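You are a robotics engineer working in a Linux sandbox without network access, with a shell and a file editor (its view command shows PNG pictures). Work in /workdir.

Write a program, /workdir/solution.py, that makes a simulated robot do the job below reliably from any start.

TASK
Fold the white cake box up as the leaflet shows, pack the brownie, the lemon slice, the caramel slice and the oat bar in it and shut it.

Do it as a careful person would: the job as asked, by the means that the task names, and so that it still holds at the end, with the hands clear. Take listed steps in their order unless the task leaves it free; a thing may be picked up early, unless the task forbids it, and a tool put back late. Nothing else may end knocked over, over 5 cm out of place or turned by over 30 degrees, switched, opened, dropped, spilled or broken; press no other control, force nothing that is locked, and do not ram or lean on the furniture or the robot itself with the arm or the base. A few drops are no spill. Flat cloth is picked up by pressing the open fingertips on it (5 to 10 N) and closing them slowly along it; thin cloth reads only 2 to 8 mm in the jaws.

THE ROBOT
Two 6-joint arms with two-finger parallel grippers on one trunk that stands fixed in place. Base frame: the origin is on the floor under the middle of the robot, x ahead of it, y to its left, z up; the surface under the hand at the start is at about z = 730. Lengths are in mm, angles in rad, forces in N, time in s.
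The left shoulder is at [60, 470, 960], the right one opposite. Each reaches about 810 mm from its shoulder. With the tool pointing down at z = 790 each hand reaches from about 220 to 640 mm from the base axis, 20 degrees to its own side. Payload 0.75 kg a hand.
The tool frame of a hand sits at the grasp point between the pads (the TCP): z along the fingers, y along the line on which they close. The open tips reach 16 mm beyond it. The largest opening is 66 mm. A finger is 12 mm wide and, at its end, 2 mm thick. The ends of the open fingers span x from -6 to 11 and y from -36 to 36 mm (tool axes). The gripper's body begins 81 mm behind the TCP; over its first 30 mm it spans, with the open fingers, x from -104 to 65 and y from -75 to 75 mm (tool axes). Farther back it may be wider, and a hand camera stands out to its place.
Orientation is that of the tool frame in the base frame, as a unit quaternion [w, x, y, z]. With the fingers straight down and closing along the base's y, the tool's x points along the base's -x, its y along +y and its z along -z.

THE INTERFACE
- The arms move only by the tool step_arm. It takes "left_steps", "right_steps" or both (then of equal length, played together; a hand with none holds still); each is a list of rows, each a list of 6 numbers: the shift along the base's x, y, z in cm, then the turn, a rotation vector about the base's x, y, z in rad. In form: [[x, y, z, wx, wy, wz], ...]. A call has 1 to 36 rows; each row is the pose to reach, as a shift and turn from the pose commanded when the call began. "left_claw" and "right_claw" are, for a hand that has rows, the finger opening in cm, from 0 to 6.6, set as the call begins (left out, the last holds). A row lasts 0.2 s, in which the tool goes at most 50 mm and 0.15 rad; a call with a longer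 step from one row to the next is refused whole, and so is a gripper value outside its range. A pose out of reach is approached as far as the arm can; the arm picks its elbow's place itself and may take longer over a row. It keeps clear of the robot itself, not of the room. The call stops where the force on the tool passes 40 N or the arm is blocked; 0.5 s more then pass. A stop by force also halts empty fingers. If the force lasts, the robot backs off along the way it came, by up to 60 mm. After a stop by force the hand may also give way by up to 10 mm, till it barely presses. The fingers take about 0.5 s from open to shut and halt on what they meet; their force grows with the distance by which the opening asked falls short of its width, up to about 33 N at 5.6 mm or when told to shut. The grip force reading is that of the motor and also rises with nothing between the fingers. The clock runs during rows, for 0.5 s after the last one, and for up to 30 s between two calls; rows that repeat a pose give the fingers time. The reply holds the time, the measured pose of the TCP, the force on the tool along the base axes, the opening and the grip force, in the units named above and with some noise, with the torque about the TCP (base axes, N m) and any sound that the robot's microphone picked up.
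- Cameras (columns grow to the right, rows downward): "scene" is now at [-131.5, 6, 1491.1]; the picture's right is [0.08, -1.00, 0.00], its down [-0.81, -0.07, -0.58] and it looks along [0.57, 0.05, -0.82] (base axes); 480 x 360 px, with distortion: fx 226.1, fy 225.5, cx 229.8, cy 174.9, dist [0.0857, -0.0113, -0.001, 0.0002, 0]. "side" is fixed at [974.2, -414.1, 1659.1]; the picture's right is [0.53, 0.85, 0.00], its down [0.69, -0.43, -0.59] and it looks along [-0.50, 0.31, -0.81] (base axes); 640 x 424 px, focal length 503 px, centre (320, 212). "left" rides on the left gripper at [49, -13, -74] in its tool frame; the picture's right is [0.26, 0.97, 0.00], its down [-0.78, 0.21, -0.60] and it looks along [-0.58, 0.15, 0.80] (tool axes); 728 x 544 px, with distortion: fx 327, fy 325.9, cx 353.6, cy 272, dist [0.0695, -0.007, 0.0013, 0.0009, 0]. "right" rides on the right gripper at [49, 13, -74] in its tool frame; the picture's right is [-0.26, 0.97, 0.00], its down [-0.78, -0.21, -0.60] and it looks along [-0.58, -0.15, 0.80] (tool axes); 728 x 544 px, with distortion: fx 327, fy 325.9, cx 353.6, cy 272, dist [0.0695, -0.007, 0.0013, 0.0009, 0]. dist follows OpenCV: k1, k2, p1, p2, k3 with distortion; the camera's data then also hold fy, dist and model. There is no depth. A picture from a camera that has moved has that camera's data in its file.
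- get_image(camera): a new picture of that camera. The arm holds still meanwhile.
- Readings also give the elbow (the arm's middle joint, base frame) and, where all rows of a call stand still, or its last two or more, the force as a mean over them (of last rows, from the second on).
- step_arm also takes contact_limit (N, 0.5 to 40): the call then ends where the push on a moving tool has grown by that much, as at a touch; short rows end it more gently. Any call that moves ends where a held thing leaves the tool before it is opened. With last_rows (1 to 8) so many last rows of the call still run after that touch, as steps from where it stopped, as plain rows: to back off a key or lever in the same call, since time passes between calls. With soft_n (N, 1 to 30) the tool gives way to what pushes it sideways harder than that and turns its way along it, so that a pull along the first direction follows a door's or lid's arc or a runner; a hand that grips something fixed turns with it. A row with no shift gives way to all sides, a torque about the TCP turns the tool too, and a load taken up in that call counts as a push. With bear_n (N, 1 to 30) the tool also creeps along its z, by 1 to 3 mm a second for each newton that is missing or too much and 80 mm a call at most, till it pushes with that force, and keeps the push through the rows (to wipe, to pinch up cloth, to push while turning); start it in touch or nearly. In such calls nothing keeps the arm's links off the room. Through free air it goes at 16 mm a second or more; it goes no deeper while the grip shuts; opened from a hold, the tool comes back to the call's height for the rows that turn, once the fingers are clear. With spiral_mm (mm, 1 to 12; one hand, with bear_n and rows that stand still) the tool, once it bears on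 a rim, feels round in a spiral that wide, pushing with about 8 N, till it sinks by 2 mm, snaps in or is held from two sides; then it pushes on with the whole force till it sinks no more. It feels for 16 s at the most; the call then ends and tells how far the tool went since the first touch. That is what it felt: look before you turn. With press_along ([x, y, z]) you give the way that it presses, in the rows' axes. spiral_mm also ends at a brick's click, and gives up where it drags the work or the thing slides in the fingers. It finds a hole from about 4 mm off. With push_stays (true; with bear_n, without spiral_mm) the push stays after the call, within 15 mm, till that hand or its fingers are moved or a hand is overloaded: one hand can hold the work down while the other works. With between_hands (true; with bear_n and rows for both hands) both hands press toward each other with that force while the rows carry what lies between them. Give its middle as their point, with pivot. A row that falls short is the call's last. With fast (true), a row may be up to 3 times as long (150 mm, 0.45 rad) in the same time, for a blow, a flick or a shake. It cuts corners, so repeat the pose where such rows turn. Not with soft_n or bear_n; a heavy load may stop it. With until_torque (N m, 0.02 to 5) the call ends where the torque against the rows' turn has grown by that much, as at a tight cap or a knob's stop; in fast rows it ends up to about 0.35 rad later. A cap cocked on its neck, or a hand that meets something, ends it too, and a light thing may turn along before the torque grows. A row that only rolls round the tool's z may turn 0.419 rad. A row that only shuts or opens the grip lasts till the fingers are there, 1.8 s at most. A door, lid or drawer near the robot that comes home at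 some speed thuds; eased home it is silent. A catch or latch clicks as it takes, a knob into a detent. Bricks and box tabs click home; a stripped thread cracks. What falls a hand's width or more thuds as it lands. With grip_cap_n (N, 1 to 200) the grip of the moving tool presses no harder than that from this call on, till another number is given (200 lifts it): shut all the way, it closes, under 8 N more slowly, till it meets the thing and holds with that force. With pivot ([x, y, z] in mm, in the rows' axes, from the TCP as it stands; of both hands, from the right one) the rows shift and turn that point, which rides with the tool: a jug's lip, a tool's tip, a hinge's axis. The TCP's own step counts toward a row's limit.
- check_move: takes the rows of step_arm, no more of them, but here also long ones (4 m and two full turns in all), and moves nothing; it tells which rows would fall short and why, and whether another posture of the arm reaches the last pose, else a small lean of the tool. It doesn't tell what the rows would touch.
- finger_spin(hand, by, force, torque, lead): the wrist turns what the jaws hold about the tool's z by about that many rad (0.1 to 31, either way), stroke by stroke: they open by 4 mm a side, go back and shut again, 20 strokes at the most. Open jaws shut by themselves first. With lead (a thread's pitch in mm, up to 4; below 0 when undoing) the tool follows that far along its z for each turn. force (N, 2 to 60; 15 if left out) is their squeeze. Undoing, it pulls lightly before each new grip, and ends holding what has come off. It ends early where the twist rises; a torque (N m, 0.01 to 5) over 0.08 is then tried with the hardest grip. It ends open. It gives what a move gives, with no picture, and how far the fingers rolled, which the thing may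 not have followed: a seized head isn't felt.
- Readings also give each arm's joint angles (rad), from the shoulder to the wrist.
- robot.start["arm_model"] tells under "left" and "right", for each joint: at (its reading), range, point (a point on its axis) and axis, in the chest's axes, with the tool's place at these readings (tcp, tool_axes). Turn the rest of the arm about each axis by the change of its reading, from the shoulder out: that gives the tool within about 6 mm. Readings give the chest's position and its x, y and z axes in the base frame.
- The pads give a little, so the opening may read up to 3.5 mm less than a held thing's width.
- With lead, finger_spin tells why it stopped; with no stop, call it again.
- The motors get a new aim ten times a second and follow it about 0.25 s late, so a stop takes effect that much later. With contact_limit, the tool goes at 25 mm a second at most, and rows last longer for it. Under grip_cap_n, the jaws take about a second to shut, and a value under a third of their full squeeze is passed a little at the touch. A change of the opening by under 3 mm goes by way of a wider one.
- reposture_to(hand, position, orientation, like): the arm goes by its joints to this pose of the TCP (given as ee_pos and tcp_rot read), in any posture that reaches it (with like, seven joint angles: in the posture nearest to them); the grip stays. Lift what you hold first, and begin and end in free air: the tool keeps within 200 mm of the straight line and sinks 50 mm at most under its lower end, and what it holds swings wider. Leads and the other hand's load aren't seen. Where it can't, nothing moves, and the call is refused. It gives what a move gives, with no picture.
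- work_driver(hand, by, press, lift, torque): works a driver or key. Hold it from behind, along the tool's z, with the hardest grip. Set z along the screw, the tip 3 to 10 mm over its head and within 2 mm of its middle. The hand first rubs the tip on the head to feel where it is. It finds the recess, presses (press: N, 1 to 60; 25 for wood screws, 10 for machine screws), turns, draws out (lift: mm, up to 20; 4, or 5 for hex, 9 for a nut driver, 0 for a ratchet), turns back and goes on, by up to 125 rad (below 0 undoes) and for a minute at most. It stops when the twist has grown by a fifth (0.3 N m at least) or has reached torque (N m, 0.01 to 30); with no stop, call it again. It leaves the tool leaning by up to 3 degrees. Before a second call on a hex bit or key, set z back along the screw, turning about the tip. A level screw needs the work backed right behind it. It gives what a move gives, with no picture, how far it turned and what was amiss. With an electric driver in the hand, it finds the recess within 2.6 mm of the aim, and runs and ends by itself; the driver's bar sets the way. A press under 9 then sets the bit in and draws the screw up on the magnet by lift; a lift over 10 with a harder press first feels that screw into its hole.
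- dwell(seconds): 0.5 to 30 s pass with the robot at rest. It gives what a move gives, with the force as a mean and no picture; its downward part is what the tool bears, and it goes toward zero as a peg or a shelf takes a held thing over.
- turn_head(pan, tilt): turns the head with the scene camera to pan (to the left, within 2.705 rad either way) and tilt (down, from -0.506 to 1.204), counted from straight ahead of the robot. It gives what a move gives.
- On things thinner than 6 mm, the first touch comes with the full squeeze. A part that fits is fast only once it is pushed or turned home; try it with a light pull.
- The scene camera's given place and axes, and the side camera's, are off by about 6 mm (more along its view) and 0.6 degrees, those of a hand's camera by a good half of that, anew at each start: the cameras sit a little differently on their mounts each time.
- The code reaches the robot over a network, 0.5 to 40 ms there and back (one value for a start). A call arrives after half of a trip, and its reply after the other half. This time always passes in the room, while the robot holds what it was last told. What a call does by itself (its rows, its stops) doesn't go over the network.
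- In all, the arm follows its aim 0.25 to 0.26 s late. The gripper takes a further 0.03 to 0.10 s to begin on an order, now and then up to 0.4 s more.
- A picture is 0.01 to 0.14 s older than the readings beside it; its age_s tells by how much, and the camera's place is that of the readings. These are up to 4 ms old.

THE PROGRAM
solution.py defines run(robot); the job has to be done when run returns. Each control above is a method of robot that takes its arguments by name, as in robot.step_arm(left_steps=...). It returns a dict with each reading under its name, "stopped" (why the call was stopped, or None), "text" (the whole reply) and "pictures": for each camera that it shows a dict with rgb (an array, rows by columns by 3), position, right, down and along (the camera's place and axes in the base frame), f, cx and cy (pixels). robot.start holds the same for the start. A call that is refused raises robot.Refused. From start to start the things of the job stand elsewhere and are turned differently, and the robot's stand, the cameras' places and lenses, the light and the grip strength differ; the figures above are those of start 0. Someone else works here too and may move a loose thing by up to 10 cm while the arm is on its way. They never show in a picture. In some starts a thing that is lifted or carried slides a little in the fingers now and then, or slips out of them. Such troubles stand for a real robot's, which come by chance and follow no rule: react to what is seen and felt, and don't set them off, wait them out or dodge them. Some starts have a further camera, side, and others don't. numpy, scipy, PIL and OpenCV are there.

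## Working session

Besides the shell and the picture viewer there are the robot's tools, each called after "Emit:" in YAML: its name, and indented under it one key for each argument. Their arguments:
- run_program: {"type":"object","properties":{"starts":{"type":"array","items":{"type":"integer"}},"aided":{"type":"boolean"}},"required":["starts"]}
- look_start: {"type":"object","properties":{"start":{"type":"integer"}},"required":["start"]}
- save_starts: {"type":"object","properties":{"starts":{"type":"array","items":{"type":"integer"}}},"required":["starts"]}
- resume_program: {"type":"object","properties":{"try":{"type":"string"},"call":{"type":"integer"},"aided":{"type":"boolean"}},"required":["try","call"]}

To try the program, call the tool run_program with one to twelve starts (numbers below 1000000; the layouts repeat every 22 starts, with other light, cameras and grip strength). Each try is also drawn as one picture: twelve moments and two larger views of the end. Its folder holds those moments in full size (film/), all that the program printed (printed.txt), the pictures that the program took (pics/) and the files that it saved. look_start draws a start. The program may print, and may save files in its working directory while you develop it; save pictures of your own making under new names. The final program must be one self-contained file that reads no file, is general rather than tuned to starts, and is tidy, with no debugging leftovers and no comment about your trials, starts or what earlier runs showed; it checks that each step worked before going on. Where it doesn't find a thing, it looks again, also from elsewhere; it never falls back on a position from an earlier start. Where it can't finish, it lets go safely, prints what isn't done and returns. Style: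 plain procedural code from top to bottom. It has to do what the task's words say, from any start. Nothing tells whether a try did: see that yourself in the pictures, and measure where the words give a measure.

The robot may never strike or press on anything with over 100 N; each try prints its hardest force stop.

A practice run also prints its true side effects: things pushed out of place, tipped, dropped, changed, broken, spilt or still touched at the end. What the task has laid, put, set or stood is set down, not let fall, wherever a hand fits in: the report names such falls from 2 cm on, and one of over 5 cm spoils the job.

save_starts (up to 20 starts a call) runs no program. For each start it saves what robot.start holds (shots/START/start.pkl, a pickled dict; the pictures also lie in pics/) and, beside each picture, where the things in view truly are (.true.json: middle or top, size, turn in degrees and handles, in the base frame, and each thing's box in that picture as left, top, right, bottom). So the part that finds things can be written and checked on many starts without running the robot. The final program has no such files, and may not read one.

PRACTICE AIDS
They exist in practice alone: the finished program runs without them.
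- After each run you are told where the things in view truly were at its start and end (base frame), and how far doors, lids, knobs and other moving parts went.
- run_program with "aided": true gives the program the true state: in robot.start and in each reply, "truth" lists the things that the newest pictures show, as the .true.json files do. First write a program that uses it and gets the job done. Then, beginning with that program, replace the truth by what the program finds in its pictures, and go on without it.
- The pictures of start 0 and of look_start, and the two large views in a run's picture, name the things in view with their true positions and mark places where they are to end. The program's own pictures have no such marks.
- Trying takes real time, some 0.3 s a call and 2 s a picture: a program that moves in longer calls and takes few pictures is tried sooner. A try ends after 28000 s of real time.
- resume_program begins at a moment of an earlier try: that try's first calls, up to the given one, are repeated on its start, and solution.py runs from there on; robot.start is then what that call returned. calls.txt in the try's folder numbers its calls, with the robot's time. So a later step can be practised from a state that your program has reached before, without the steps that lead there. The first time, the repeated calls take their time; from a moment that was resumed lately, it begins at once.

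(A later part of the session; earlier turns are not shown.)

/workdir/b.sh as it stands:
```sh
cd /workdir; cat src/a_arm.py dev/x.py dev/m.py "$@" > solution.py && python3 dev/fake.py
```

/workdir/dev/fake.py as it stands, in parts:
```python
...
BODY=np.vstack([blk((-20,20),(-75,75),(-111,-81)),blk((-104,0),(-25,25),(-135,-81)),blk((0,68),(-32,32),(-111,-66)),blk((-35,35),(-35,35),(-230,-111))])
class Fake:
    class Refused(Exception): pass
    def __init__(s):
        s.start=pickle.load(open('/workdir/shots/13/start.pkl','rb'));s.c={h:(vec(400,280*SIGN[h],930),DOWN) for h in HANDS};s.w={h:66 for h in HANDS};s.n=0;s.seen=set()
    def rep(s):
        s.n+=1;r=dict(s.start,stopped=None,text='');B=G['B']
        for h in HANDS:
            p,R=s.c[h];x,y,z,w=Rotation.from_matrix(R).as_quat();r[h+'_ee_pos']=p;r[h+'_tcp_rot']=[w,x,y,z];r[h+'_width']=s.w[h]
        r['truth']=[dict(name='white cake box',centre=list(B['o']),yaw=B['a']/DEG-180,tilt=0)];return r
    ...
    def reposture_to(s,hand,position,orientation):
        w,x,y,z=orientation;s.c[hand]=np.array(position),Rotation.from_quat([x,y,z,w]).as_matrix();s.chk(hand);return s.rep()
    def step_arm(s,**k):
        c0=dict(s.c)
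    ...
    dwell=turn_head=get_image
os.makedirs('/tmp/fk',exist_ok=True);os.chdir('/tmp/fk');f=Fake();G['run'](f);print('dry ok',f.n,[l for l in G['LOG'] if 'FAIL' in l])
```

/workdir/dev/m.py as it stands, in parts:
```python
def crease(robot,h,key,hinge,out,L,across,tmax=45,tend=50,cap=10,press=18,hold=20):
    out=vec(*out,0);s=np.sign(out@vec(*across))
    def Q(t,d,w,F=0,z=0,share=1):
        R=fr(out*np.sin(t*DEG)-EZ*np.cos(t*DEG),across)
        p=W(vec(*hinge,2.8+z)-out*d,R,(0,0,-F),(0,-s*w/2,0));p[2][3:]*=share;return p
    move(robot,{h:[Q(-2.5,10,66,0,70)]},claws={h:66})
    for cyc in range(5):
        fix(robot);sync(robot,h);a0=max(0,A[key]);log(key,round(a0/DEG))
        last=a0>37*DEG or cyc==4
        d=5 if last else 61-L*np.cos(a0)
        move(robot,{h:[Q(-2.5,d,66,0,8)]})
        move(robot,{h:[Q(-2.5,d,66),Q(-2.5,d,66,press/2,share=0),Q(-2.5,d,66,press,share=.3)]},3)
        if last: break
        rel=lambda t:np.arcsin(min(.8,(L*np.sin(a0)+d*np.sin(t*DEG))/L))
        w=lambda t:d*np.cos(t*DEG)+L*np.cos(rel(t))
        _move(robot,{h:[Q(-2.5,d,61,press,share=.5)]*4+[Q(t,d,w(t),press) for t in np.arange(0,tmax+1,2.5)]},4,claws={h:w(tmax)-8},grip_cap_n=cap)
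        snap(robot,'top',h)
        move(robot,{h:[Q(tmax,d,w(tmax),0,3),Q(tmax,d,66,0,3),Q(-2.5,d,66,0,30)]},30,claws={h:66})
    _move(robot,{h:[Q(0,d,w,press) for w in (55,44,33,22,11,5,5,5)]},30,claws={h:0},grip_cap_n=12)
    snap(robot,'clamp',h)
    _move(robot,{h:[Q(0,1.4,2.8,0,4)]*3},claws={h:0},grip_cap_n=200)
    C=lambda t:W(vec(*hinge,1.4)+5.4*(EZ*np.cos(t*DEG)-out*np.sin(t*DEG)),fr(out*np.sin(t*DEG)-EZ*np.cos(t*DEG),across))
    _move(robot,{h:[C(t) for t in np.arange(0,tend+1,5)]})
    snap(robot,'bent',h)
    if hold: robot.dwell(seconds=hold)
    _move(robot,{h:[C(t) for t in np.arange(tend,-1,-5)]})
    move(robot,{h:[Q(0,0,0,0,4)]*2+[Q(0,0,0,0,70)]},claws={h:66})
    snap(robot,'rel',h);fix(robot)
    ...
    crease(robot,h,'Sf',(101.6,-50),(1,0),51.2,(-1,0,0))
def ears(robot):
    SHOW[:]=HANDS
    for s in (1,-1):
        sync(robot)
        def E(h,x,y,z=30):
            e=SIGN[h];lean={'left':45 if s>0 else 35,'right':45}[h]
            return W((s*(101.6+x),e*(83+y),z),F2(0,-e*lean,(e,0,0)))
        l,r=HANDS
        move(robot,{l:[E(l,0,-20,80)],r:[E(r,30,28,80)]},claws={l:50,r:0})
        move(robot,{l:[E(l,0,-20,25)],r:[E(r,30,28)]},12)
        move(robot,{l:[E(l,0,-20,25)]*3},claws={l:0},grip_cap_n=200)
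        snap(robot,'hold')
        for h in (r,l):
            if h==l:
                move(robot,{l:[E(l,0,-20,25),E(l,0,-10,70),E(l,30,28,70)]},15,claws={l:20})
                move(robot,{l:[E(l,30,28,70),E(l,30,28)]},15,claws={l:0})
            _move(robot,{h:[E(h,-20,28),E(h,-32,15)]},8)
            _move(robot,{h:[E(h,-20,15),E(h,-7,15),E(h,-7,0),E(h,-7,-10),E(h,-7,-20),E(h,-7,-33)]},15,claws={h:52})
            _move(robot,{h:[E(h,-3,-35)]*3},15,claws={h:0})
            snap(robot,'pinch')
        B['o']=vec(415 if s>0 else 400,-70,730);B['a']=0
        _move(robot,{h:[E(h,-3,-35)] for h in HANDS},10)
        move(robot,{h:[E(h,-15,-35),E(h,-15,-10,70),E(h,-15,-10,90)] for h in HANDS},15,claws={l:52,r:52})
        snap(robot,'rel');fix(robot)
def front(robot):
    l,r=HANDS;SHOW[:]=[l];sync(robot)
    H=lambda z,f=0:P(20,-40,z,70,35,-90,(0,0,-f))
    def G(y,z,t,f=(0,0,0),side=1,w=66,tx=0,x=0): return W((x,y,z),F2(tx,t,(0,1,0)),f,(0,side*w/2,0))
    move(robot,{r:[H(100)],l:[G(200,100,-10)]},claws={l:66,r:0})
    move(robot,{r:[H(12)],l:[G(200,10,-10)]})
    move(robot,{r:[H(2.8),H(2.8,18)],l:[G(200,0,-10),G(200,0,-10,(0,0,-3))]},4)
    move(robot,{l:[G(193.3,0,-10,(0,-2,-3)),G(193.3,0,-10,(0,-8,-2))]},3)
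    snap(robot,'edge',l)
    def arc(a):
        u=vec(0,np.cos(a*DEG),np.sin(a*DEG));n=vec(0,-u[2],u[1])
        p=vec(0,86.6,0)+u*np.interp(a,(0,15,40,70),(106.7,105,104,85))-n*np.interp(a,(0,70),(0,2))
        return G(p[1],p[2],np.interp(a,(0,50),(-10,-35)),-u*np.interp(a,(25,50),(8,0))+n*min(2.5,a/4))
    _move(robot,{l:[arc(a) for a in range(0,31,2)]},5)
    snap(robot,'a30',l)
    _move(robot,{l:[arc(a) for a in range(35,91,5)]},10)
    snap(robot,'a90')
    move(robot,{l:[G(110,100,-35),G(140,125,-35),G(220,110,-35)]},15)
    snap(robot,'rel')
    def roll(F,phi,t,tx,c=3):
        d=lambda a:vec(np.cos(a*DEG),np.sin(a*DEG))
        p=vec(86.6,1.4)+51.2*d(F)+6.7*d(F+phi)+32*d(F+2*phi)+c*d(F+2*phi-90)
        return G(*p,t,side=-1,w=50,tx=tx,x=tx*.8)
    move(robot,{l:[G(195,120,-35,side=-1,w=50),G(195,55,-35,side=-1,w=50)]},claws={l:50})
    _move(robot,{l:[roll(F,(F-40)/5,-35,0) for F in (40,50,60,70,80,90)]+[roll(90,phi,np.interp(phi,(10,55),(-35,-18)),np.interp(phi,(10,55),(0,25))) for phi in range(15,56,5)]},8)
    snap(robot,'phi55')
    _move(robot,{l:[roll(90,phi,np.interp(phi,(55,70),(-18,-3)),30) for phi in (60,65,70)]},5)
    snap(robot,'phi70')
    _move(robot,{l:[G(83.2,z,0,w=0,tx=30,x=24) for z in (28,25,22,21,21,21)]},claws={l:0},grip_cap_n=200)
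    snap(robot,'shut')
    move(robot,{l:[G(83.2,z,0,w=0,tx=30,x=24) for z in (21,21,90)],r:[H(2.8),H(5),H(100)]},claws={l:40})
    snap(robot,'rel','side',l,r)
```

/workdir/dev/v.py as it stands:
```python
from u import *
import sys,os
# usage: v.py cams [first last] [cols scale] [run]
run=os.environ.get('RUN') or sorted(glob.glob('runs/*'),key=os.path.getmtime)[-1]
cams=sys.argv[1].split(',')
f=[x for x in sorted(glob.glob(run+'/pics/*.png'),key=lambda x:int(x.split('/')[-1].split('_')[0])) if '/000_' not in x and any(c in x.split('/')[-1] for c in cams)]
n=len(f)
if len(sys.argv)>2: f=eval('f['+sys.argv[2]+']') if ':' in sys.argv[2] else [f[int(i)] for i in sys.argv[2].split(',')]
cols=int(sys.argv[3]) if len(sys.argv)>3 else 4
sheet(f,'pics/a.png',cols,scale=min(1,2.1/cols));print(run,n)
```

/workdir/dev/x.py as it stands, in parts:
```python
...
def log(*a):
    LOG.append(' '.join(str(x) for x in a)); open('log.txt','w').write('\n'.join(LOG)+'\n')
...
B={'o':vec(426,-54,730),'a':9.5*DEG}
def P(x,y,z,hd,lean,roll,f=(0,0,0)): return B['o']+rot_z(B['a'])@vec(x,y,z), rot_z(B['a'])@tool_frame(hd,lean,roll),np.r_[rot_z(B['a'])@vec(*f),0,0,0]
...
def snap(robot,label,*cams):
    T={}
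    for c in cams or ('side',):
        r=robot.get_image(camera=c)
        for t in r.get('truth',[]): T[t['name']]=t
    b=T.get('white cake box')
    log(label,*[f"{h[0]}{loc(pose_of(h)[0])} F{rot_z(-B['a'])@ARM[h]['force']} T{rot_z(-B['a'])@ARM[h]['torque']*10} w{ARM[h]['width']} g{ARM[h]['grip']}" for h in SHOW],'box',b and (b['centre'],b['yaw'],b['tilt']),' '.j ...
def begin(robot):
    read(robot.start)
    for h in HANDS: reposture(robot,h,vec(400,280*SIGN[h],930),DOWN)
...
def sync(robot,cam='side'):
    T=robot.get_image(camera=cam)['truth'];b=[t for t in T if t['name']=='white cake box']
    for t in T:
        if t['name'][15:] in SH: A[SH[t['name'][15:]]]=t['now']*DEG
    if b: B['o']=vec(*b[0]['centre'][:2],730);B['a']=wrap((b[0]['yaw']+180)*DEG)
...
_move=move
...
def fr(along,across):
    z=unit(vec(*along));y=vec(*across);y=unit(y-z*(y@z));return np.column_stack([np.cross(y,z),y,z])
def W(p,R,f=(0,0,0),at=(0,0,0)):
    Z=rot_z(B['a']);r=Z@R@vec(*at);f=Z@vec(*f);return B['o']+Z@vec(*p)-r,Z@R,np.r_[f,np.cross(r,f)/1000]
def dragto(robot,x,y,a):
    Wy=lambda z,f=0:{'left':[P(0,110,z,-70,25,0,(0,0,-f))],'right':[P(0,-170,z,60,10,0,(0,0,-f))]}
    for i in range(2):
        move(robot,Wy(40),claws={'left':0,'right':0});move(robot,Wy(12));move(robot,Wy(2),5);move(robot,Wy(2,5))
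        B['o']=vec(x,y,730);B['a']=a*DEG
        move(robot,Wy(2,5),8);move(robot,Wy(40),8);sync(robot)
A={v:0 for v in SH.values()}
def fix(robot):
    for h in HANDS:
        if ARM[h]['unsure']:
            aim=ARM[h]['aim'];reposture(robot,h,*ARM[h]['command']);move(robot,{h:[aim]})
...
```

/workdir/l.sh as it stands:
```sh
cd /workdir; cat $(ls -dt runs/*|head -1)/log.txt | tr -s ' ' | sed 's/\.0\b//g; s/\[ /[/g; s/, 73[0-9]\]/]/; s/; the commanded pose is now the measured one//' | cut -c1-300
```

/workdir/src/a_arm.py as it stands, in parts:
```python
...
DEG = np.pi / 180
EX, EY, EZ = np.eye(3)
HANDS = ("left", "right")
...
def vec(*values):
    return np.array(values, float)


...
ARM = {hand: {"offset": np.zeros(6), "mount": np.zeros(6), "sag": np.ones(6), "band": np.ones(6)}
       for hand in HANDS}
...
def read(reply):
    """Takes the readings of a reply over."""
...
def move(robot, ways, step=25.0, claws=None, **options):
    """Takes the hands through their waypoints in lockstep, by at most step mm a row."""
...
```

```bash
cd /workdir && ./l.sh; python3 dev/v.py side,left,right -4: 2
```

```text
edge l[0.8 160.9 5.2] F[-7.4 18.2 5.5] T[2.2 -1.5 -0.3] w66.1 g1.1 box ([403, -69], -180, 0) Sn=76 Sf=76 Efn=93 Eff=95 Ebn=103 Ebf=103
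a30 l[-1.4 140.6 67.8] F[8.5 -3.1 -3.6] T[1.5 0.4 -0.3] w66.1 g1.1 box ([404, -70], -180, 0) Sn=76 Sf=76 Efn=93 Eff=95 Ebn=103 Ebf=103 F=23 T=12 I=11
a90 l[0.7 60.3 105.4] F[-7. 9.2 0.2] T[-0.3 -1.1 -0.1] w65.9 g0.7 box ([404, -70], -180, 0) Sn=76 Sf=76 Efn=93 Eff=95 Ebn=103 Ebf=103 F=86 T=7 I=6
rel l[1.1 193.8 129.2] F[6.9 -5.3 -2.3] T[0.5 0.9 0.2] w65.6 g0.1 box ([404, -69], -180, 0) Sn=76 Sf=76 Efn=93 Eff=95 Ebn=103 Ebf=103 F=40 T=1 I=1
phi55 l[15.7 63.9 54.5] F[-12.2 14.2 15. ] T[-4.1 1.3 -3.7] w49.2 g0 box ([404, -69], -180, 0) Sn=72 Sf=72 Efn=148 Eff=144 Ebn=103 Ebf=103 F=103 T=54 I=12
phi70 l[16.9 62.6 59.5] F[-13.1 13.3 22.2] T[-5.4 1.7 -3.1] w48.3 g0.1 box ([406, -70], 180, 0) Sn=71 Sf=73 Efn=147 Eff=146 Ebn=103 Ebf=103 F=103 T=55 I=13
shut l[16.2 49.8 57.8] F[-7.2 1.9 20.2] T[-2.9 0.8 -1.7] w0 g18.7 box ([406, -70], 180, 0) Sn=79 Sf=79 Efn=150 Eff=150 Ebn=103 Ebf=103 F=98 T=68 I=11
rel l[26.8 84.7 91.1] F[-0.1 0.7 -4.2] T[-0.7 -0.5 0.5] w40.2 g0.1 box ([412, -77], 179, 0) Sn=78 Sf=80 Efn=93 Eff=96 Ebn=103 Ebf=103 F=51 T=48 I=2
runs/034_start13 12
```

View /workdir/pics/a.png

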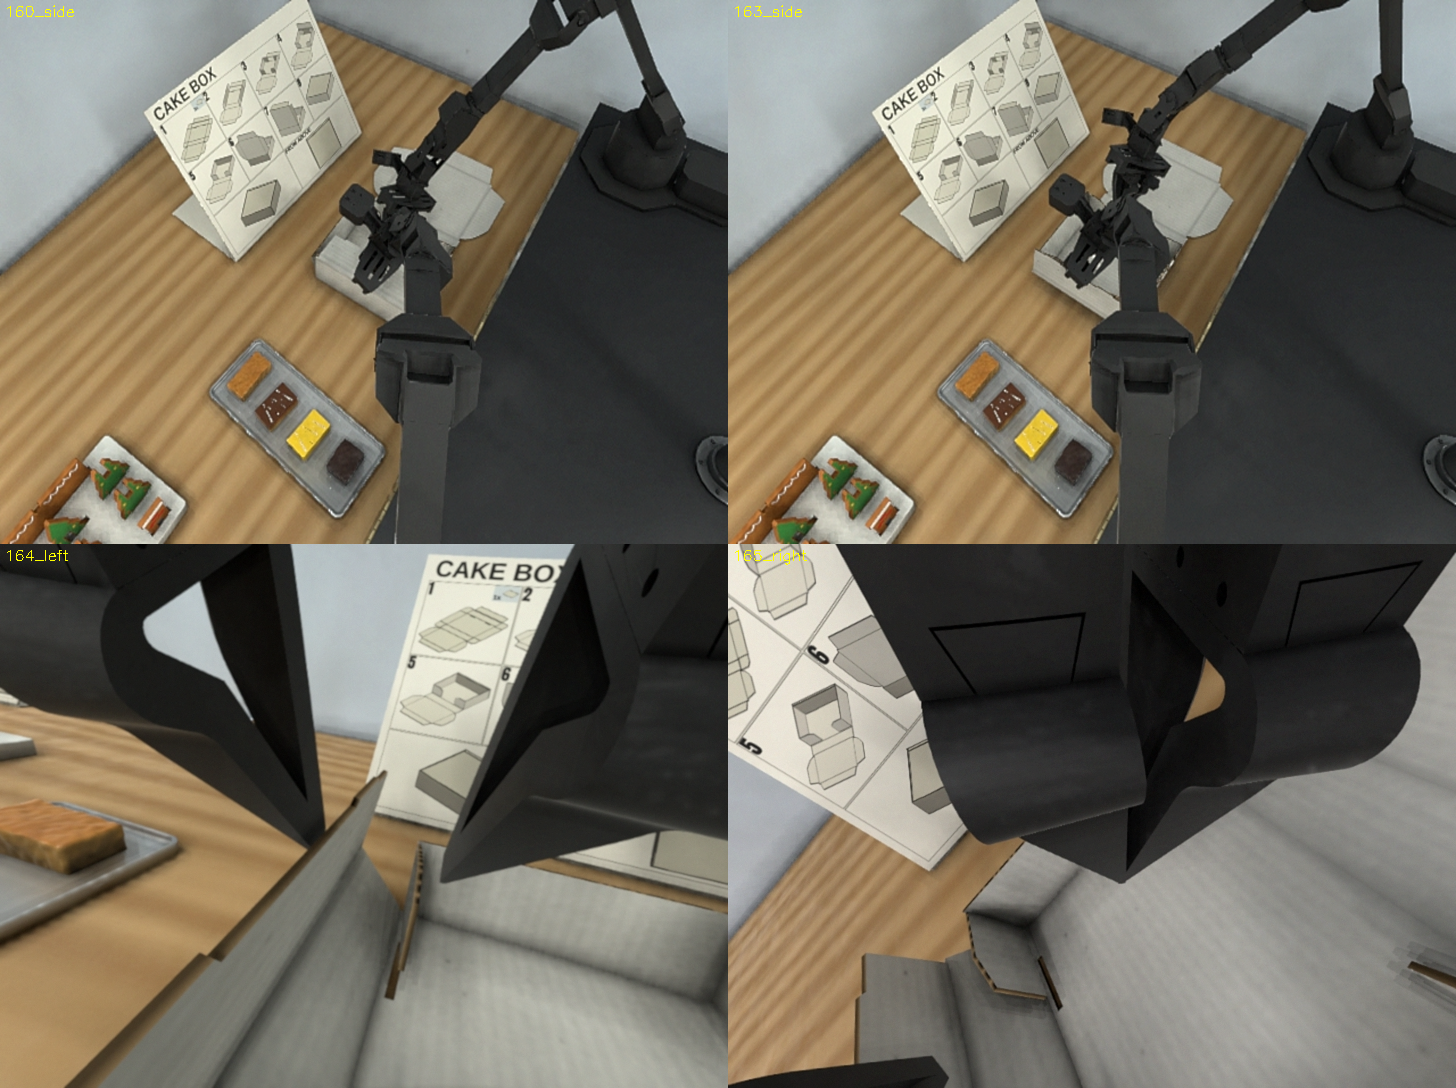

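```bash
cd /workdir && python3 - <<'EOF'
s=open('dev/m.py').read()
a=s.index("    def roll(F,phi");b=s.index("    _move(robot,{l:[G(83.2,z,0")
s=s[:a]+'''    def roll(F,T,I,t,tx,c=3):
        d=lambda a:vec(np.cos(a*DEG),np.sin(a*DEG))
        p=vec(86.6,1.4)+51.2*d(F)+6.7*d(F+T)+32*d(F+T+I)+c*d(F+T+I-90)
        return G(*p,t,side=-1,w=50,tx=tx,x=24)
    move(robot,{l:[G(195,120,-35,side=-1,w=50),G(195,55,-35,side=-1,w=50,x=24)]},claws={l:50})
    _move(robot,{l:[roll(*a) for a in ((40,0,0,-35,0),(55,3,3,-35,0),(70,8,8,-35,0),(76,15,10,-35,5),(78,30,10,-32,10),(78,45,10,-29,15),(78,60,10,-26,20),(78,75,10,-23,25),(80,88,10,-20,28))]},8)
    snap(robot,'level')
    _move(robot,{l:[roll(*a) for a in ((90,82,10,-18,30),(91,89,15,-15,30))]},4)
    snap(robot,'in')
    _move(robot,{l:[roll(*a) for a in ((91,89,30,-10,30),(91,89,45,-6,30),(91,89,55,-3,30))]},4)
    snap(robot,'down')
'''+s[b:]
s=s.replace('''            _move(robot,{h:[E(h,-3,-35)]*3},15,claws={h:0})
            snap(robot,'pinch')
        B['o']=vec(415 if s>0 else 400,-70,730);B['a']=0
        _move(robot,{h:[E(h,-3,-35)] for h in HANDS},10)
''','''            if h==r:
                _move(robot,{h:[E(h,-3,-35)]*3},15,claws={h:0})
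                B['o']=vec(402,-70,730);B['a']=0
                _move(robot,{r:[E(r,-3,-35)],l:[E(l,0,-20,25)]},10)
            else: _move(robot,{h:[E(h,-12,-33)]*3},15,claws={h:28})
            snap(robot,'pinch')
''').replace("E(l,30,28","E(l,24,28").replace("E(r,30,28","E(r,26,28")
open('dev/m.py','w').write(s)
EOF
cat > dev/e8.py <<'EOF'
def exp(robot):
    begin(robot);B['o']=vec(385,-96,730);B['a']=0;ears(robot);front(robot)
EOF
./b.sh dev/e8.py
```

```text
dry ok 63 []
```

Emit:
resume_program:
  try: "032_start13"
  call: 73
  aided: true

```text
start 13: the program ran to its end; ended at 231 s after 63 calls; force stops 0; side effects: none; picture: runs/035_start13/film.png
truly, at the start (base frame, mm): white cake box middle [426.0, -54.0, 731.0], turned -171.0 degrees; brownie middle [276.0, 260.0, 746.0], turned -93.0 degrees; white cake box inside top [426.0, -56.0, 733.0], turned -171.0 degrees; lemon slice middle [348.0, 259.0, 744.0], turned -98.0 degrees; caramel slice middle [420.0, 253.0, 745.0], turned -100.0 degrees; oat bar middle [491.0, 239.0, 745.0], turned -94.0 degrees; chimney biscuit middle [468.0, 478.0, 766.0], turned -90.0 degrees; white cake box right front ear middle [282.0, 36.0, 731.0], turned to -0.0 degrees (shut 90.0, open 0.0); white cake box right side middle [300.0, -75.0, 731.0], turned to 0.0 degrees (shut 90.0, open 0.0); forked tree biscuit middle [516.0, 478.0, 776.0], turned -90.0 degrees; forked tree biscuit middle [564.0, 478.0, 776.0], turned -90.0 degrees; white cake box front wall middle [407.0, 57.0, 731.0], turned to -0.0 degrees (shut 90.0, open 0.0); white cake box wall top middle [402.0, 85.0, 731.0], turned to -0.0 degrees (shut 90.0, open 0.0); snowman biscuit middle [516.0, 563.0, 775.0], turned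 -90.0 degrees; white cake box right back ear middle [319.0, -185.0, 731.0], turned to 0.0 degrees (shut 90.0, open 0.0); fence biscuit middle [468.0, 563.0, 760.0], turned -90.0 degrees
truly, at the end (base frame, mm): white cake box middle [407.0, -66.0, 731.0], turned -179.0 degrees; brownie middle [276.0, 260.0, 746.0], turned -93.0 degrees; white cake box inside top [407.0, -68.0, 733.0], turned -179.0 degrees; lemon slice middle [348.0, 259.0, 744.0], turned -98.0 degrees; caramel slice middle [420.0, 253.0, 745.0], turned -100.0 degrees; oat bar middle [491.0, 239.0, 745.0], turned -94.0 degrees; white cake box left front ear middle [484.0, 25.0, 763.0], turned to 77.0 degrees (shut 90.0, open 0.0); white cake box left back ear middle [488.0, -142.0, 762.0], turned to 102.8 degrees (shut 90.0, open 0.0); white cake box front wall middle [405.0, 46.0, 732.0], turned to 1.2 degrees (shut 90.0, open 0.0); white cake box wall top middle [404.0, 75.0, 733.0], turned to 3.1 degrees (shut 90.0, open 0.0); white cake box right front ear middle [325.0, 22.0, 763.0], turned to 77.5 degrees (shut 90.0, open 0.0); white cake box back wall middle [409.0, -178.0, 732.0], turned to 0.1 degrees (shut 90.0, open 0.0); white cake box right back ear middle [328.0, -144.0, 763.0], turned to 103.1 degrees (shut 90.0, open 0.0); white cake box left side middle [514.0, -64.0, 757.0], turned to 77.7 degrees (shut 90.0, open 0.0); white cake box inner wall middle [404.0, 103.0, 734.0], turned to -1.5 degrees (shut 90.0, open 0.0); white cake box right side middle [299.0, -68.0, 756.0], turned to 75.6 degrees (shut 90.0, open 0.0)
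truly, parts that move: white cake box right front ear turns from 90 (shut) to 0 (open) degrees: -0 at the start, -0.3 to 147.6 on the way, 77.5 at the end; white cake box right side turns from 90 (shut) to 0 (open) degrees: 0 at the start, 0 to 89.8 on the way, 75.6 at the end; white cake box front wall turns from 90 (shut) to 0 (open) degrees: -0 at the start, -0 to 14.7 on the way, 1.2 at the end; white cake box wall top turns from 90 (shut) to 0 (open) degrees: -0 at the start, -0 to 19.1 on the way, 3.1 at the end; white cake box right back ear turns from 90 (shut) to 0 (open) degrees: 0 at the start, -0.4 to 172 on the way, 103.1 at the end; white cake box left side turns from 90 (shut) to 0 (open) degrees: 79.1 at the start, 77.7 to 89.9 on the way, 77.7 at the end; white cake box left back ear turns from 90 (shut) to 0 (open) degrees: -0.4 at the start, -0.4 to 172 on the way, 102.8 at the end; white cake box inner wall turns from 90 (shut) to 0 (open) degrees: -0.1 at the start, -1.6 to 14.3 on the way, -1.5 at the end
```

```bash
cd /workdir && ./l.sh | tail -10
```

```text
rel l[-85.9 72.1 92.3] F[1.6 -1.9 -4.1] T[-0.3 -0.8 0.1] w51.9 g0.1 r[-86. -73. 90.4] F[2.3 3.2 -4. ] T[-0.5 -1.1 -0.8] w51.4 g0.1 box ([406, -66], -179, 0) Sn=76 Efn=78 Eff=77 Ebn=103 Ebf=103 Wn=1
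edge l[-0.1 160.2 5.3] F[-7.8 18.4 5.3] T[2.2 -1. -0.2] w65.7 g0.7 box ([407, -66], -179, 0) Sn=76 Sf=78 Efn=78 Eff=77 Ebn=103 Ebf=103
a30 l[-0.1 144.4 67.3] F[6.9 -0.9 -1.6] T[3.5 0.7 -0.6] w65.7 g0.1 box ([407, -66], -179, 0) Sn=76 Sf=78 Efn=78 Eff=77 Ebn=103 Ebf=103 F=15 T=19 I=14
a90 l[-4. 56.2 105.5] F[-6.5 7.8 1.1] T[-0.6 -0.8 0. ] w65.7 g0 box ([407, -66], -179, 0) Sn=76 Sf=78 Efn=78 Eff=77 Ebn=103 Ebf=103 F=1 T=3 I=-2
rel l[1. 193.9 128.4] F[4.6 -3.3 -3.7] T[-0.1 -0.2 0.7] w65.7 g0.1 box ([407, -66], -179, 0) Sn=76 Sf=78 Efn=78 Eff=77 Ebn=103 Ebf=103 F=1 T=3 I=-2
level l[27. 81.1 50. ] F[-4. 7.2 2.9] T[-0.6 0. -1. ] w50 g0 box ([407, -66], -179, 0) Sn=76 Sf=78 Efn=78 Eff=77 Ebn=103 Ebf=103 F=1 T=3 I=-2
in l[26.8 72.5 42.3] F[-4. 6.9 2.7] T[-0.8 0.3 -0.5] w50 g0.1 box ([407, -66], -179, 0) Sn=76 Sf=78 Efn=78 Eff=77 Ebn=103 Ebf=103 F=1 T=3 I=-2
down l[24.7 84. 26.3] F[-4.6 9.5 2.6] T[0.2 0.2 -1.2] w50 g0.1 box ([407, -66], -179, 0) Sn=76 Sf=78 Efn=78 Eff=77 Ebn=103 Ebf=103 F=1 T=3 I=-2
shut l[23.5 83.5 21.5] F[-4.6 8.6 3.2] T[1.6 0.2 -0.6] w0 g17.5 box ([407, -66], -179, 0) Sn=76 Sf=78 Efn=78 Eff=77 Ebn=103 Ebf=103 F=1 T=3 I=-2
rel l[23.9 83.6 89.5] F[0.2 0.4 -3.6] T[-0.9 -0.5 0.2] w39.9 g0.1 box ([407, -66], -179, 0) Sn=76 Sf=78 Efn=78 Eff=77 Ebn=103 Ebf=103 F=1 T=3 I=-2
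```

```bash
cd /workdir && python3 - <<'EOF'
s=open('dev/m.py').read()
s=s.replace("press=18,hold=20):","press=18,hold=20,enough=None):")
s=s.replace("        last=a0>37*DEG","        if enough and (a0>enough*DEG or cyc>2): return\n        last=a0>37*DEG")
a=s.index("    move(robot,{r:[H(100)],l:[G(200,100");b=s.index("    snap(robot,'a90')")
s=s[:a]+'''    move(robot,{r:[P(20,-100,120,70,35,-90)]},claws={r:0})
    crease(robot,l,'T',(-56,137.8),(0,1),58.2,(0,1,0),tmax=30,enough=8)
    move(robot,{r:[H(100),H(12)],l:[G(205,30,-20),G(205,10,-45)]})
    move(robot,{r:[H(2.8),H(2.8,18)],l:[G(202,2,-45),G(184,2,-45)]},4)
    snap(robot,'edge',l)
    def arc(a):
        u=vec(0,np.cos(a*DEG),np.sin(a*DEG))
        p=vec(0,86.6,0)+u*np.interp(a,(0,30,70),(98,90,85))
        return G(p[1],p[2],np.interp(a,(30,70),(-45,-35)))
    _move(robot,{l:[arc(a) for a in range(5,91,5)]},10)
'''+s[b:]
open('dev/m.py','w').write(s)
EOF
cat > dev/e8.py <<'EOF'
def exp(robot):
    begin(robot);B['o']=vec(405,-66,730);B['a']=0;front(robot)
EOF
./b.sh dev/e8.py; tail -26 runs/035_start13/calls.txt | head -5
```

```text
dry ok 44 []
111 198.5 s get_image
112 198.5 s get_image
113 203.4 s step_arm
114 204.7 s step_arm
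115 206.1 s step_arm
```

Emit:
resume_program:
  try: "035_start13"
  call: 111
  aided: true

```text
start 13: the program ran to its end; ended at 260 s after 44 calls; force stops 0; side effects: bake box inner is still touched; picture: runs/036_start13/film.png
truly, at the start (base frame, mm): white cake box middle [426.0, -54.0, 731.0], turned -171.0 degrees; brownie middle [276.0, 260.0, 746.0], turned -93.0 degrees; white cake box inside top [426.0, -56.0, 733.0], turned -171.0 degrees; lemon slice middle [348.0, 259.0, 744.0], turned -98.0 degrees; caramel slice middle [420.0, 253.0, 745.0], turned -100.0 degrees; oat bar middle [491.0, 239.0, 745.0], turned -94.0 degrees; chimney biscuit middle [468.0, 478.0, 766.0], turned -90.0 degrees; white cake box right front ear middle [282.0, 36.0, 731.0], turned to -0.0 degrees (shut 90.0, open 0.0); white cake box right side middle [300.0, -75.0, 731.0], turned to 0.0 degrees (shut 90.0, open 0.0); forked tree biscuit middle [516.0, 478.0, 776.0], turned -90.0 degrees; forked tree biscuit middle [564.0, 478.0, 776.0], turned -90.0 degrees; white cake box front wall middle [407.0, 57.0, 731.0], turned to -0.0 degrees (shut 90.0, open 0.0); white cake box wall top middle [402.0, 85.0, 731.0], turned to -0.0 degrees (shut 90.0, open 0.0); snowman biscuit middle [516.0, 563.0, 775.0], turned -90.0 degrees; white cake box right back ear middle [319.0, -185.0, 731.0], turned to 0.0 degrees (shut 90.0, open 0.0); fence biscuit middle [468.0, 563.0, 760.0], turned -90.0 degrees
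truly, at the end (base frame, mm): white cake box middle [409.0, -83.0, 731.0], turned 179.0 degrees; brownie middle [276.0, 260.0, 746.0], turned -93.0 degrees; white cake box inside top [409.0, -84.0, 733.0], turned 179.0 degrees; lemon slice middle [348.0, 259.0, 744.0], turned -98.0 degrees; caramel slice middle [420.0, 253.0, 745.0], turned -100.0 degrees; oat bar middle [491.0, 239.0, 745.0], turned -94.0 degrees; white cake box inner wall middle [411.0, 30.0, 805.0], turned to 19.9 degrees (shut 90.0, open 0.0); white cake box wall top middle [411.0, 34.0, 777.0], turned to 26.0 degrees (shut 90.0, open 0.0); white cake box front wall middle [411.0, 19.0, 753.0], turned to 54.9 degrees (shut 90.0, open 0.0); white cake box left front ear middle [489.0, 4.0, 762.0], turned to 79.7 degrees (shut 90.0, open 0.0); white cake box left back ear middle [487.0, -161.0, 762.0], turned to 102.6 degrees (shut 90.0, open 0.0); white cake box right front ear middle [332.0, 7.0, 763.0], turned to 79.1 degrees (shut 90.0, open 0.0); white cake box left side middle [516.0, -84.0, 757.0], turned to 78.5 degrees (shut 90.0, open 0.0); white cake box right back ear middle [328.0, -158.0, 762.0], turned to 102.9 degrees (shut 90.0, open 0.0); white cake box back wall middle [407.0, -195.0, 731.0], turned to 0.0 degrees (shut 90.0, open 0.0); white cake box right side middle [302.0, -81.0, 757.0], turned to 77.7 degrees (shut 90.0, open 0.0)
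truly, parts that move: white cake box right front ear turns from 90 (shut) to 0 (open) degrees: -0 at the start, -0.3 to 147.6 on the way, 79.1 at the end; white cake box right side turns from 90 (shut) to 0 (open) degrees: 0 at the start, 0 to 89.8 on the way, 77.7 at the end; white cake box front wall turns from 90 (shut) to 0 (open) degrees: -0 at the start, -0.2 to 96.8 on the way, 54.9 at the end; white cake box wall top turns from 90 (shut) to 0 (open) degrees: -0 at the start, -0 to 45.2 on the way, 26 at the end; white cake box right back ear turns from 90 (shut) to 0 (open) degrees: 0 at the start, -0.4 to 172 on the way, 102.9 at the end; white cake box left side turns from 90 (shut) to 0 (open) degrees: 79.1 at the start, 73.3 to 89.9 on the way, 78.5 at the end; white cake box left back ear turns from 90 (shut) to 0 (open) degrees: -0.4 at the start, -0.4 to 172 on the way, 102.6 at the end; white cake box inner wall turns from 90 (shut) to 0 (open) degrees: -0.1 at the start, -0.1 to 42.8 on the way, 19.9 at the end
```

```bash
cd /workdir && ./l.sh | tail -12
```

```text
top l[-55.1 163.6 16.3] F[-4.9 11.2 22.5] T[-6.4 -0.1 0.7] w56.5 g8.7 box ([405, -69], -180, 0) Sn=80 Sf=78 Efn=102 Eff=77 Ebn=103 Ebf=103 T=14 I=25
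T 1
top l[-55.9 163.2 16.5] F[-5.7 10.2 23.2] T[-7. 0.1 0.6] w55.4 g8.1 box ([404, -72], 180, 0) Sn=82 Sf=78 Efn=101 Eff=77 Ebn=103 Ebf=103 T=14 I=27
T 1
edge l[0.4 162.1 24.8] F[-5.5 4.1 2.9] T[0.5 -0.9 -0.4] w65.9 g0 box ([407, -74], 180, 0) Sn=78 Sf=78 Efn=78 Eff=77 Ebn=103 Ebf=103 F=1 T=1 I=8
a90 l[4.7 65. 102.9] F[-6.6 9. 2.7] T[0.6 -0.8 -0.2] w65.9 g0.1 box ([407, -74], 180, 0) Sn=75 Sf=75 Efn=86 Eff=86 Ebn=103 Ebf=103 F=80 T=7 I=17
rel l[-0.2 192.7 129.4] F[7.1 -5.1 -1.7] T[0.6 1. -0.1] w65.9 g0.1 box ([407, -74], 180, 0) Sn=75 Sf=75 Efn=78 Eff=77 Ebn=103 Ebf=103 F=37 T=1 I=10
level l[32.2 78. 61.8] F[-5. 9.6 10.2] T[-2.6 -0.1 -1.4] w50.3 g0 box ([407, -74], 180, 0) Sn=74 Sf=73 Efn=114 Eff=115 Ebn=103 Ebf=103 F=96 T=36 I=26
in l[35.2 71.5 61.3] F[-11.8 20.5 19.8] T[-4.9 1.2 -4.6] w48.5 g0.2 box ([410, -77], 179, 0) Sn=75 Sf=74 Efn=117 Eff=118 Ebn=103 Ebf=103 F=97 T=38 I=31
down l[33.7 71.3 62.2] F[-9.9 13.9 23.1] T[-5.3 1.5 -3.2] w48.9 g0.1 box ([410, -77], 179, 0) Sn=75 Sf=76 Efn=125 Eff=121 Ebn=103 Ebf=103 F=97 T=39 I=34
shut l[32.2 58.1 63.5] F[-1. 0.3 20.7] T[0. 0.2 0.4] w0 g19.2 box ([410, -77], 179, 0) Sn=77 Sf=78 Efn=112 Eff=109 Ebn=103 Ebf=103 F=86 T=45 I=43
rel l[27.4 84.1 89.9] F[-0.6 0.5 -3.8] T[-0.7 -0.3 0.3] w40 g0.1 box ([409, -83], 179, 0) Sn=78 Sf=78 Efn=79 Eff=80 Ebn=103 Ebf=103 F=55 T=26 I=20
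```

```bash
cd /workdir && python3 - <<'EOF'
s=open('dev/m.py').read()
b=s.index("def ears(robot)")
s='''def stroke(robot,h,keys,hinge,out,L,across,tmax=40,cap=10,press=18,enough=14):
    out=vec(*out,0);s=np.sign(out@vec(*across))
    def Q(t,d,w,F=0,z=0,share=1):
        R=fr(out*np.sin(t*DEG)-EZ*np.cos(t*DEG),across)
        p=W(vec(*hinge,2.8+z)-out*d,R,(0,0,-F),(0,-s*w/2,0));p[2][3:]*=share;return p
    move(robot,{h:[Q(-2.5,10,66,0,70)]},claws={h:66})
    for cyc in range(4):
        fix(robot);sync(robot,h);a0=max(0,sum(A[k] for k in keys));log(keys,round(a0/DEG))
        if a0>enough*DEG or cyc>2: return a0
        d=61-L*np.cos(a0)
        move(robot,{h:[Q(-2.5,d,66,0,8)]})
        move(robot,{h:[Q(-2.5,d,66),Q(-2.5,d,66,press/2,share=0),Q(-2.5,d,66,press,share=.3)]},3)
        rel=lambda t:np.arcsin(min(.8,(L*np.sin(a0)+d*np.sin(t*DEG))/L))
        w=lambda t:d*np.cos(t*DEG)+L*np.cos(rel(t))
        _move(robot,{h:[Q(-2.5,d,61,press,share=.5)]*4+[Q(t,d,w(t),press) for t in np.arange(0,tmax+1,2.5)]},4,claws={h:w(tmax)-12},grip_cap_n=cap)
        snap(robot,'top',h)
        move(robot,{h:[Q(tmax,d,w(tmax),0,3),Q(tmax,d,66,0,3),Q(-2.5,d,66,0,30)]},30,claws={h:66})
def sweep(robot,h,a0,hinge,out,L,across,end=172,t0=-5,ty=0,hold=0):
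    out=vec(*out,0);s=np.sign(out@vec(*across))
    def S(a,gap=0,load=1):
        t=np.interp(a,(40,90),(t0,0));R=fr(out*np.tan(t*DEG)+EY*np.tan(ty*DEG)-EZ,across)
        u=out*np.cos(a*DEG)+EZ*np.sin(a*DEG);n=EZ*np.cos(a*DEG)-out*np.sin(a*DEG)
        p=vec(*hinge,1.4)+(L*u-13*EZ if a<90 else (L-13)*u)-1.4*n+gap*out
        p[2]=max(p[2],3)
        return W(p,R,load*(n*np.interp(a,(a0,a0+20),(0,5))-u*np.interp(a,(35,60),(5,0))),(0,s*33,0))
    move(robot,{h:[S(a0,5,0)]},10)
    move(robot,{h:[S(a0)]+[S(a) for a in np.linspace(a0,end,30)]+[S(end)]*hold},8)
    snap(robot,'swept',h)
    p=S(end,0,0)
    move(robot,{h:[S(a,0,0) for a in (150,130,110,90)]+[(S(90,10,0)[0]+EZ*z,p[1]) for z in (0,40)]},15)
def hold(robot,x,y,hd,lean,roll,f=18,h='left'):
    move(robot,{h:[P(x,y,80,hd,lean,roll),P(x,y,12,hd,lean,roll)]},claws={h:0})
    move(robot,{h:[P(x,y,2.8,hd,lean,roll),P(x,y,2.8,hd,lean,roll,(0,0,-f))]},4)
def up(robot,h,z=80):
    p,R=ARM[h]['aim'][:2];move(robot,{h:[(p,R),(p+EZ*z,R)]})
def sides(robot):
    h='right';SHOW[:]=[h]
    hold(robot,0,75,-70,40,0)
    for s,k in ((-1,'Sn'),(1,'Sf')):
        a0=stroke(robot,h,[k],(s*101.6,-70),(s,0),51.2,(-1,0,0))
        sweep(robot,h,a0/DEG,(s*101.6,-40),(s,0),51.2,(-1,0,0),t0=-10,ty=25,hold=3)
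        snap(robot,'rel',h)
    up(robot,'left')
'''+s[b:]
s=s.replace("crease(robot,l,'T',(-56,137.8),(0,1),58.2,(0,1,0),tmax=30,enough=8)","stroke(robot,l,'TI',(-45,142),(0,1),54,(0,1,0),tmax=30,enough=7)")
open('dev/m.py','w').write(s)
EOF
cat > dev/e8.py <<'EOF'
def exp(robot):
    begin(robot);dragto(robot,398,-75,0);sides(robot);ears(robot);front(robot)
EOF
./b.sh dev/e8.py
```

```text
gap 150 low 4 after  0 call 17
gap 120 low 4 after  0 call 18
gap 106 low 4 after  0 call 18
gap 96 low 4 after  0 call 18
gap 89 low 4 after  0 call 18
gap 77 low 4 after  0 call 18
gap 83 low 4 after ['Sn'] 0 1 call 20
gap 73 low 4 after ['Sn'] 0 1 call 20
gap 69 low 4 after ['Sn'] 0 1 call 21
gap 56 low 4 after ['Sn'] 0 1 call 22
gap 50 low 4 after ['Sn'] 0 1 call 22
gap 39 low 4 after ['Sn'] 0 1 call 22
gap 27 low 4 after ['Sn'] 0 1 call 22
gap 19 low 4 after ['Sn'] 0 1 call 22
gap 16 low 4 after top r[-109.6 2 call 24
gap 23 low 4 after top r[-109.6 2 call 24
gap 31 low 4 after top r[-109.6 2 call 24
gap 48 low 4 after top r[-109.6 2 call 24
gap 57 low 4 after top r[-109.6 2 call 24
gap 66 low 4 after top r[-109.6 2 call 24
gap 75 low 4 after top r[-109.6 2 call 24
gap 83 low 4 after top r[-109.6 2 call 24
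gap 73 low 4 after ['Sn'] 0 3 call 26
gap 70 low 4 after ['Sn'] 0 3 call 27
gap 56 low 4 after ['Sn'] 0 3 call 28
gap 50 low 4 after ['Sn'] 0 3 call 28
gap 39 low 4 after ['Sn'] 0 3 call 28
gap 27 low 4 after ['Sn'] 0 3 call 28
gap 19 low 4 after ['Sn'] 0 3 call 28
gap 16 low 4 after top r[-109.6 4 call 30
gap 23 low 4 after top r[-109.6 4 call 30
gap 31 low 4 after top r[-109.6 4 call 30
gap 48 low 4 after top r[-109.6 4 call 30
gap 57 low 4 after top r[-109.6 4 call 30
gap 66 low 4 after top r[-109.6 4 call 30
gap 75 low 4 after top r[-109.6 4 call 30
gap 83 low 4 after top r[-109.6 4 call 30
gap 73 low 4 after ['Sn'] 0 5 call 32
gap 70 low 4 after ['Sn'] 0 5 call 33
gap 56 low 4 after ['Sn'] 0 5 call 34
gap 50 low 4 after ['Sn'] 0 5 call 34
gap 39 low 4 after ['Sn'] 0 5 call 34
gap 27 low 4 after ['Sn'] 0 5 call 34
gap 19 low 4 after ['Sn'] 0 5 call 34
gap 16 low 4 after top r[-109.6 6 call 36
gap 23 low 4 after top r[-109.6 6 call 36
gap 31 low 4 after top r[-109.6 6 call 36
gap 48 low 4 after top r[-109.6 6 call 36
gap 57 low 4 after top r[-109.6 6 call 36
gap 66 low 4 after top r[-109.6 6 call 36
gap 75 low 4 after top r[-109.6 6 call 36
gap 83 low 4 after top r[-109.6 6 call 36
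gap 86 low 4 after ['Sn'] 0 7 call 38
gap 92 low 4 after ['Sn'] 0 7 call 38
right pitch after ['Sn'] 0 7 [ 274. -120.  744.] [0.99, 0.45, 2.18, 0.54, 0.13, -1.04]
gap 101 low 4 after ['Sn'] 0 7 call 38
gap 80 low 4 after ['Sn'] 0 7 call 39
gap 69 low 4 after ['Sn'] 0 7 call 39
gap 58 low 4 after ['Sn'] 0 7 call 39
gap 48 low 4 after ['Sn'] 0 7 call 39
gap 55 low 4 after swept r[-23. 8 call 41
gap 62 low 4 after swept r[-23. 8 call 41
gap 72 low 4 after swept r[-23. 8 call 41
gap 85 low 4 after swept r[-23. 8 call 41
gap 94 low 4 after swept r[-23. 8 call 41
gap 82 low 4 after rel r[-74.4  9 call 43
gap 76 low 4 after rel r[-74.4  9 call 43
gap 92 low 4 after rel r[-74.4  9 call 43
gap 106 low 4 after rel r[-74.4  9 call 43
gap 88 low 4 after ['Sf'] 0 10 call 45
gap 78 low 4 after ['Sf'] 0 10 call 47
gap 68 low 4 after ['Sf'] 0 10 call 47
gap 58 low 4 after ['Sf'] 0 10 call 47
gap 48 low 4 after ['Sf'] 0 10 call 47
gap 39 low 4 after ['Sf'] 0 10 call 47
gap 30 low 4 after ['Sf'] 0 10 call 47
gap 18 low 4 after ['Sf'] 0 10 call 47
gap 20 low 4 after top r[102.8  11 call 49
gap 32 low 4 after top r[102.8  11 call 49
gap 48 low 4 after top r[102.8  11 call 49
gap 57 low 4 after top r[102.8  11 call 49
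gap 65 low 4 after top r[102.8  11 call 49
gap 73 low 4 after top r[102.8  11 call 49
gap 82 low 4 after top r[102.8  11 call 49
gap 90 low 4 after top r[102.8  11 call 49
gap 84 low 4 after ['Sf'] 0 12 call 51
gap 79 low 4 after ['Sf'] 0 12 call 53
gap 68 low 4 after ['Sf'] 0 12 call 53
gap 58 low 4 after ['Sf'] 0 12 call 53
gap 48 low 4 after ['Sf'] 0 12 call 53
gap 39 low 4 after ['Sf'] 0 12 call 53
gap 30 low 4 after ['Sf'] 0 12 call 53
gap 18 low 4 after ['Sf'] 0 12 call 53
gap 20 low 4 after top r[102.8  13 call 55
gap 32 low 4 after top r[102.8  13 call 55
gap 48 low 4 after top r[102.8  13 call 55
gap 57 low 4 after top r[102.8  13 call 55
gap 65 low 4 after top r[102.8  13 call 55
gap 73 low 4 after top r[102.8  13 call 55
gap 82 low 4 after top r[102.8  13 call 55
gap 90 low 4 after top r[102.8  13 call 55
gap 84 low 4 after ['Sf'] 0 14 call 57
gap 79 low 4 after ['Sf'] 0 14 call 59
gap 68 low 4 after ['Sf'] 0 14 call 59
gap 58 low 4 after ['Sf'] 0 14 call 59
gap 48 low 4 after ['Sf'] 0 14 call 59
gap 39 low 4 after ['Sf'] 0 14 call 59
gap 30 low 4 after ['Sf'] 0 14 call 59
gap 18 low 4 after ['Sf'] 0 14 call 59
gap 20 low 4 after top r[102.8  15 call 61
gap 32 low 4 after top r[102.8  15 call 61
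gap 48 low 4 after top r[102.8  15 call 61
gap 57 low 4 after top r[102.8  15 call 61
gap 65 low 4 after top r[102.8  15 call 61
gap 73 low 4 after top r[102.8  15 call 61
gap 82 low 4 after top r[102.8  15 call 61
gap 90 low 4 after top r[102.8  15 call 61
gap 91 low 4 after ['Sf'] 0 16 call 63
gap 102 low 4 after ['Sf'] 0 16 call 63
gap 111 low 4 after ['Sf'] 0 16 call 63
gap 88 low 4 after ['Sf'] 0 16 call 64
gap 77 low 4 after ['Sf'] 0 16 call 64
gap 69 low 4 after ['Sf'] 0 16 call 64
gap 58 low 4 after ['Sf'] 0 16 call 64
gap 48 low 4 after ['Sf'] 0 16 call 64
gap 54 low 4 after swept r[ 24. 17 call 66
gap 69 low 4 after swept r[ 24. 17 call 66
gap 78 low 4 after swept r[ 24. 17 call 66
gap 82 low 4 after swept r[ 24. 17 call 66
gap 103 low 4 after swept r[ 24. 17 call 66
gap 111 low 4 after swept r[ 24. 17 call 66
dry ok 147 []
```

```bash
cd /workdir && python3 - <<'EOF'
s=open('dev/fake.py').read()
a=s.index("            kk=(");b=s.index("        return s.rep()\n    def get_image")
s=s[:a]+"            WORST['gap']=min(WORST['gap'],(round(d),s.n,G['LOG'][-1][:12] if G['LOG'] else ''));WORST['low']=min(WORST['low'],(round(low),s.n))\n"+s[b:]
s=s.replace("class Fake:","WORST={'gap':(999,),'low':(999,)}\nclass Fake:").replace("print('dry ok',f.n,","print('dry ok',f.n,WORST,")
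open('dev/fake.py','w').write(s)
EOF
sed -i 's/hold(robot,0,75,-70,40,0)/hold(robot,0,100,-70,40,0)/; s/t0=-10,ty=25/t0=-10,ty=20*(s>0)/' dev/m.py; ./b.sh dev/e8.py
```

```text
dry ok 147 {'gap': (10, 39, "['Sn'] 0"), 'low': (5, 17)} []
```

Emit:
run_program:
  starts: [13]
  aided: true

```text
start 13: the program ran to its end; ended at 42 s after 29 calls; force stops 1, the hardest at 40 N; side effects: bake box front is still touched; bake box right side is still touched; picture: runs/037_start13/film.png
truly, at the start (base frame, mm): white cake box middle [426.0, -54.0, 731.0], turned -171.0 degrees; brownie middle [276.0, 260.0, 746.0], turned -93.0 degrees; white cake box inside top [426.0, -56.0, 733.0], turned -171.0 degrees; lemon slice middle [348.0, 259.0, 744.0], turned -98.0 degrees; caramel slice middle [420.0, 253.0, 745.0], turned -100.0 degrees; oat bar middle [491.0, 239.0, 745.0], turned -94.0 degrees; chimney biscuit middle [468.0, 478.0, 766.0], turned -90.0 degrees; white cake box right front ear middle [282.0, 36.0, 731.0], turned to -0.0 degrees (shut 90.0, open 0.0); white cake box right side middle [300.0, -75.0, 731.0], turned to 0.0 degrees (shut 90.0, open 0.0); forked tree biscuit middle [516.0, 478.0, 776.0], turned -90.0 degrees; forked tree biscuit middle [564.0, 478.0, 776.0], turned -90.0 degrees; white cake box front wall middle [407.0, 57.0, 731.0], turned to -0.0 degrees (shut 90.0, open 0.0); white cake box wall top middle [402.0, 85.0, 731.0], turned to -0.0 degrees (shut 90.0, open 0.0); snowman biscuit middle [516.0, 563.0, 775.0], turned -90.0 degrees; white cake box right back ear middle [319.0, -185.0, 731.0], turned to 0.0 degrees (shut 90.0, open 0.0); fence biscuit middle [468.0, 563.0, 760.0], turned -90.0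 degrees
truly, at the end (base frame, mm): white cake box middle [404.0, -73.0, 731.0], turned -178.0 degrees; brownie middle [276.0, 260.0, 746.0], turned -93.0 degrees; white cake box inside top [404.0, -74.0, 733.0], turned -178.0 degrees; lemon slice middle [348.0, 259.0, 744.0], turned -98.0 degrees; caramel slice middle [420.0, 253.0, 745.0], turned -100.0 degrees; oat bar middle [491.0, 239.0, 745.0], turned -94.0 degrees; white cake box front wall middle [400.0, 39.0, 731.0], turned to -0.0 degrees (shut 90.0, open 0.0); white cake box wall top middle [399.0, 68.0, 732.0], turned to 0.3 degrees (shut 90.0, open 0.0); white cake box right side middle [322.0, -76.0, 748.0], turned to 141.2 degrees (shut 90.0, open 0.0); white cake box inner wall middle [398.0, 97.0, 732.0], turned to -0.0 degrees (shut 90.0, open 0.0); white cake box right front ear middle [315.0, 36.0, 752.0], turned to -11.7 degrees (shut 90.0, open 0.0); white cake box right back ear middle [323.0, -187.0, 752.0], turned to -11.5 degrees (shut 90.0, open 0.0); white cake box back wall middle [408.0, -185.0, 732.0], turned to 0.1 degrees (shut 90.0, open 0.0); white cake box left front ear middle [527.0, 44.0, 732.0], turned to 1.1 degrees (shut 90.0, open 0.0); white cake box left side middle [531.0, -68.0, 732.0], turned to 0.0 degrees (shut 90.0, open 0.0); white cake box left back ear middle [535.0, -180.0, 732.0], turned to 0.1 degrees (shut 90.0, open 0.0)
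truly, parts that move: white cake box right front ear turns from 90 (shut) to 0 (open) degrees: -0 at the start, -11.7 to -0 on the way, -11.7 at the end; white cake box right side turns from 90 (shut) to 0 (open) degrees: 0 at the start, 0 to 141.2 on the way, 141.2 at the end; white cake box front wall turns from 90 (shut) to 0 (open) degrees: -0 at the start, -0.1 to -0 on the way, -0 at the end; white cake box wall top turns from 90 (shut) to 0 (open) degrees: -0 at the start, -0 to 0.3 on the way, 0.3 at the end; white cake box right back ear turns from 90 (shut) to 0 (open) degrees: 0 at the start, -11.5 to 0.1 on the way, -11.5 at the end; white cake box inner wall turns from 90 (shut) to 0 (open) degrees: -0 at the start, -0 to -0 on the way, -0 at the end; white cake box right lid wing turns from 90 (shut) to 0 (open) degrees: 0 at the start, 0 to 0.1 on the way, 0.1 at the end; white cake box lid turns from 90 (shut) to 0 (open) degrees: 0 at the start, 0 to 0 on the way, -0 at the end
```

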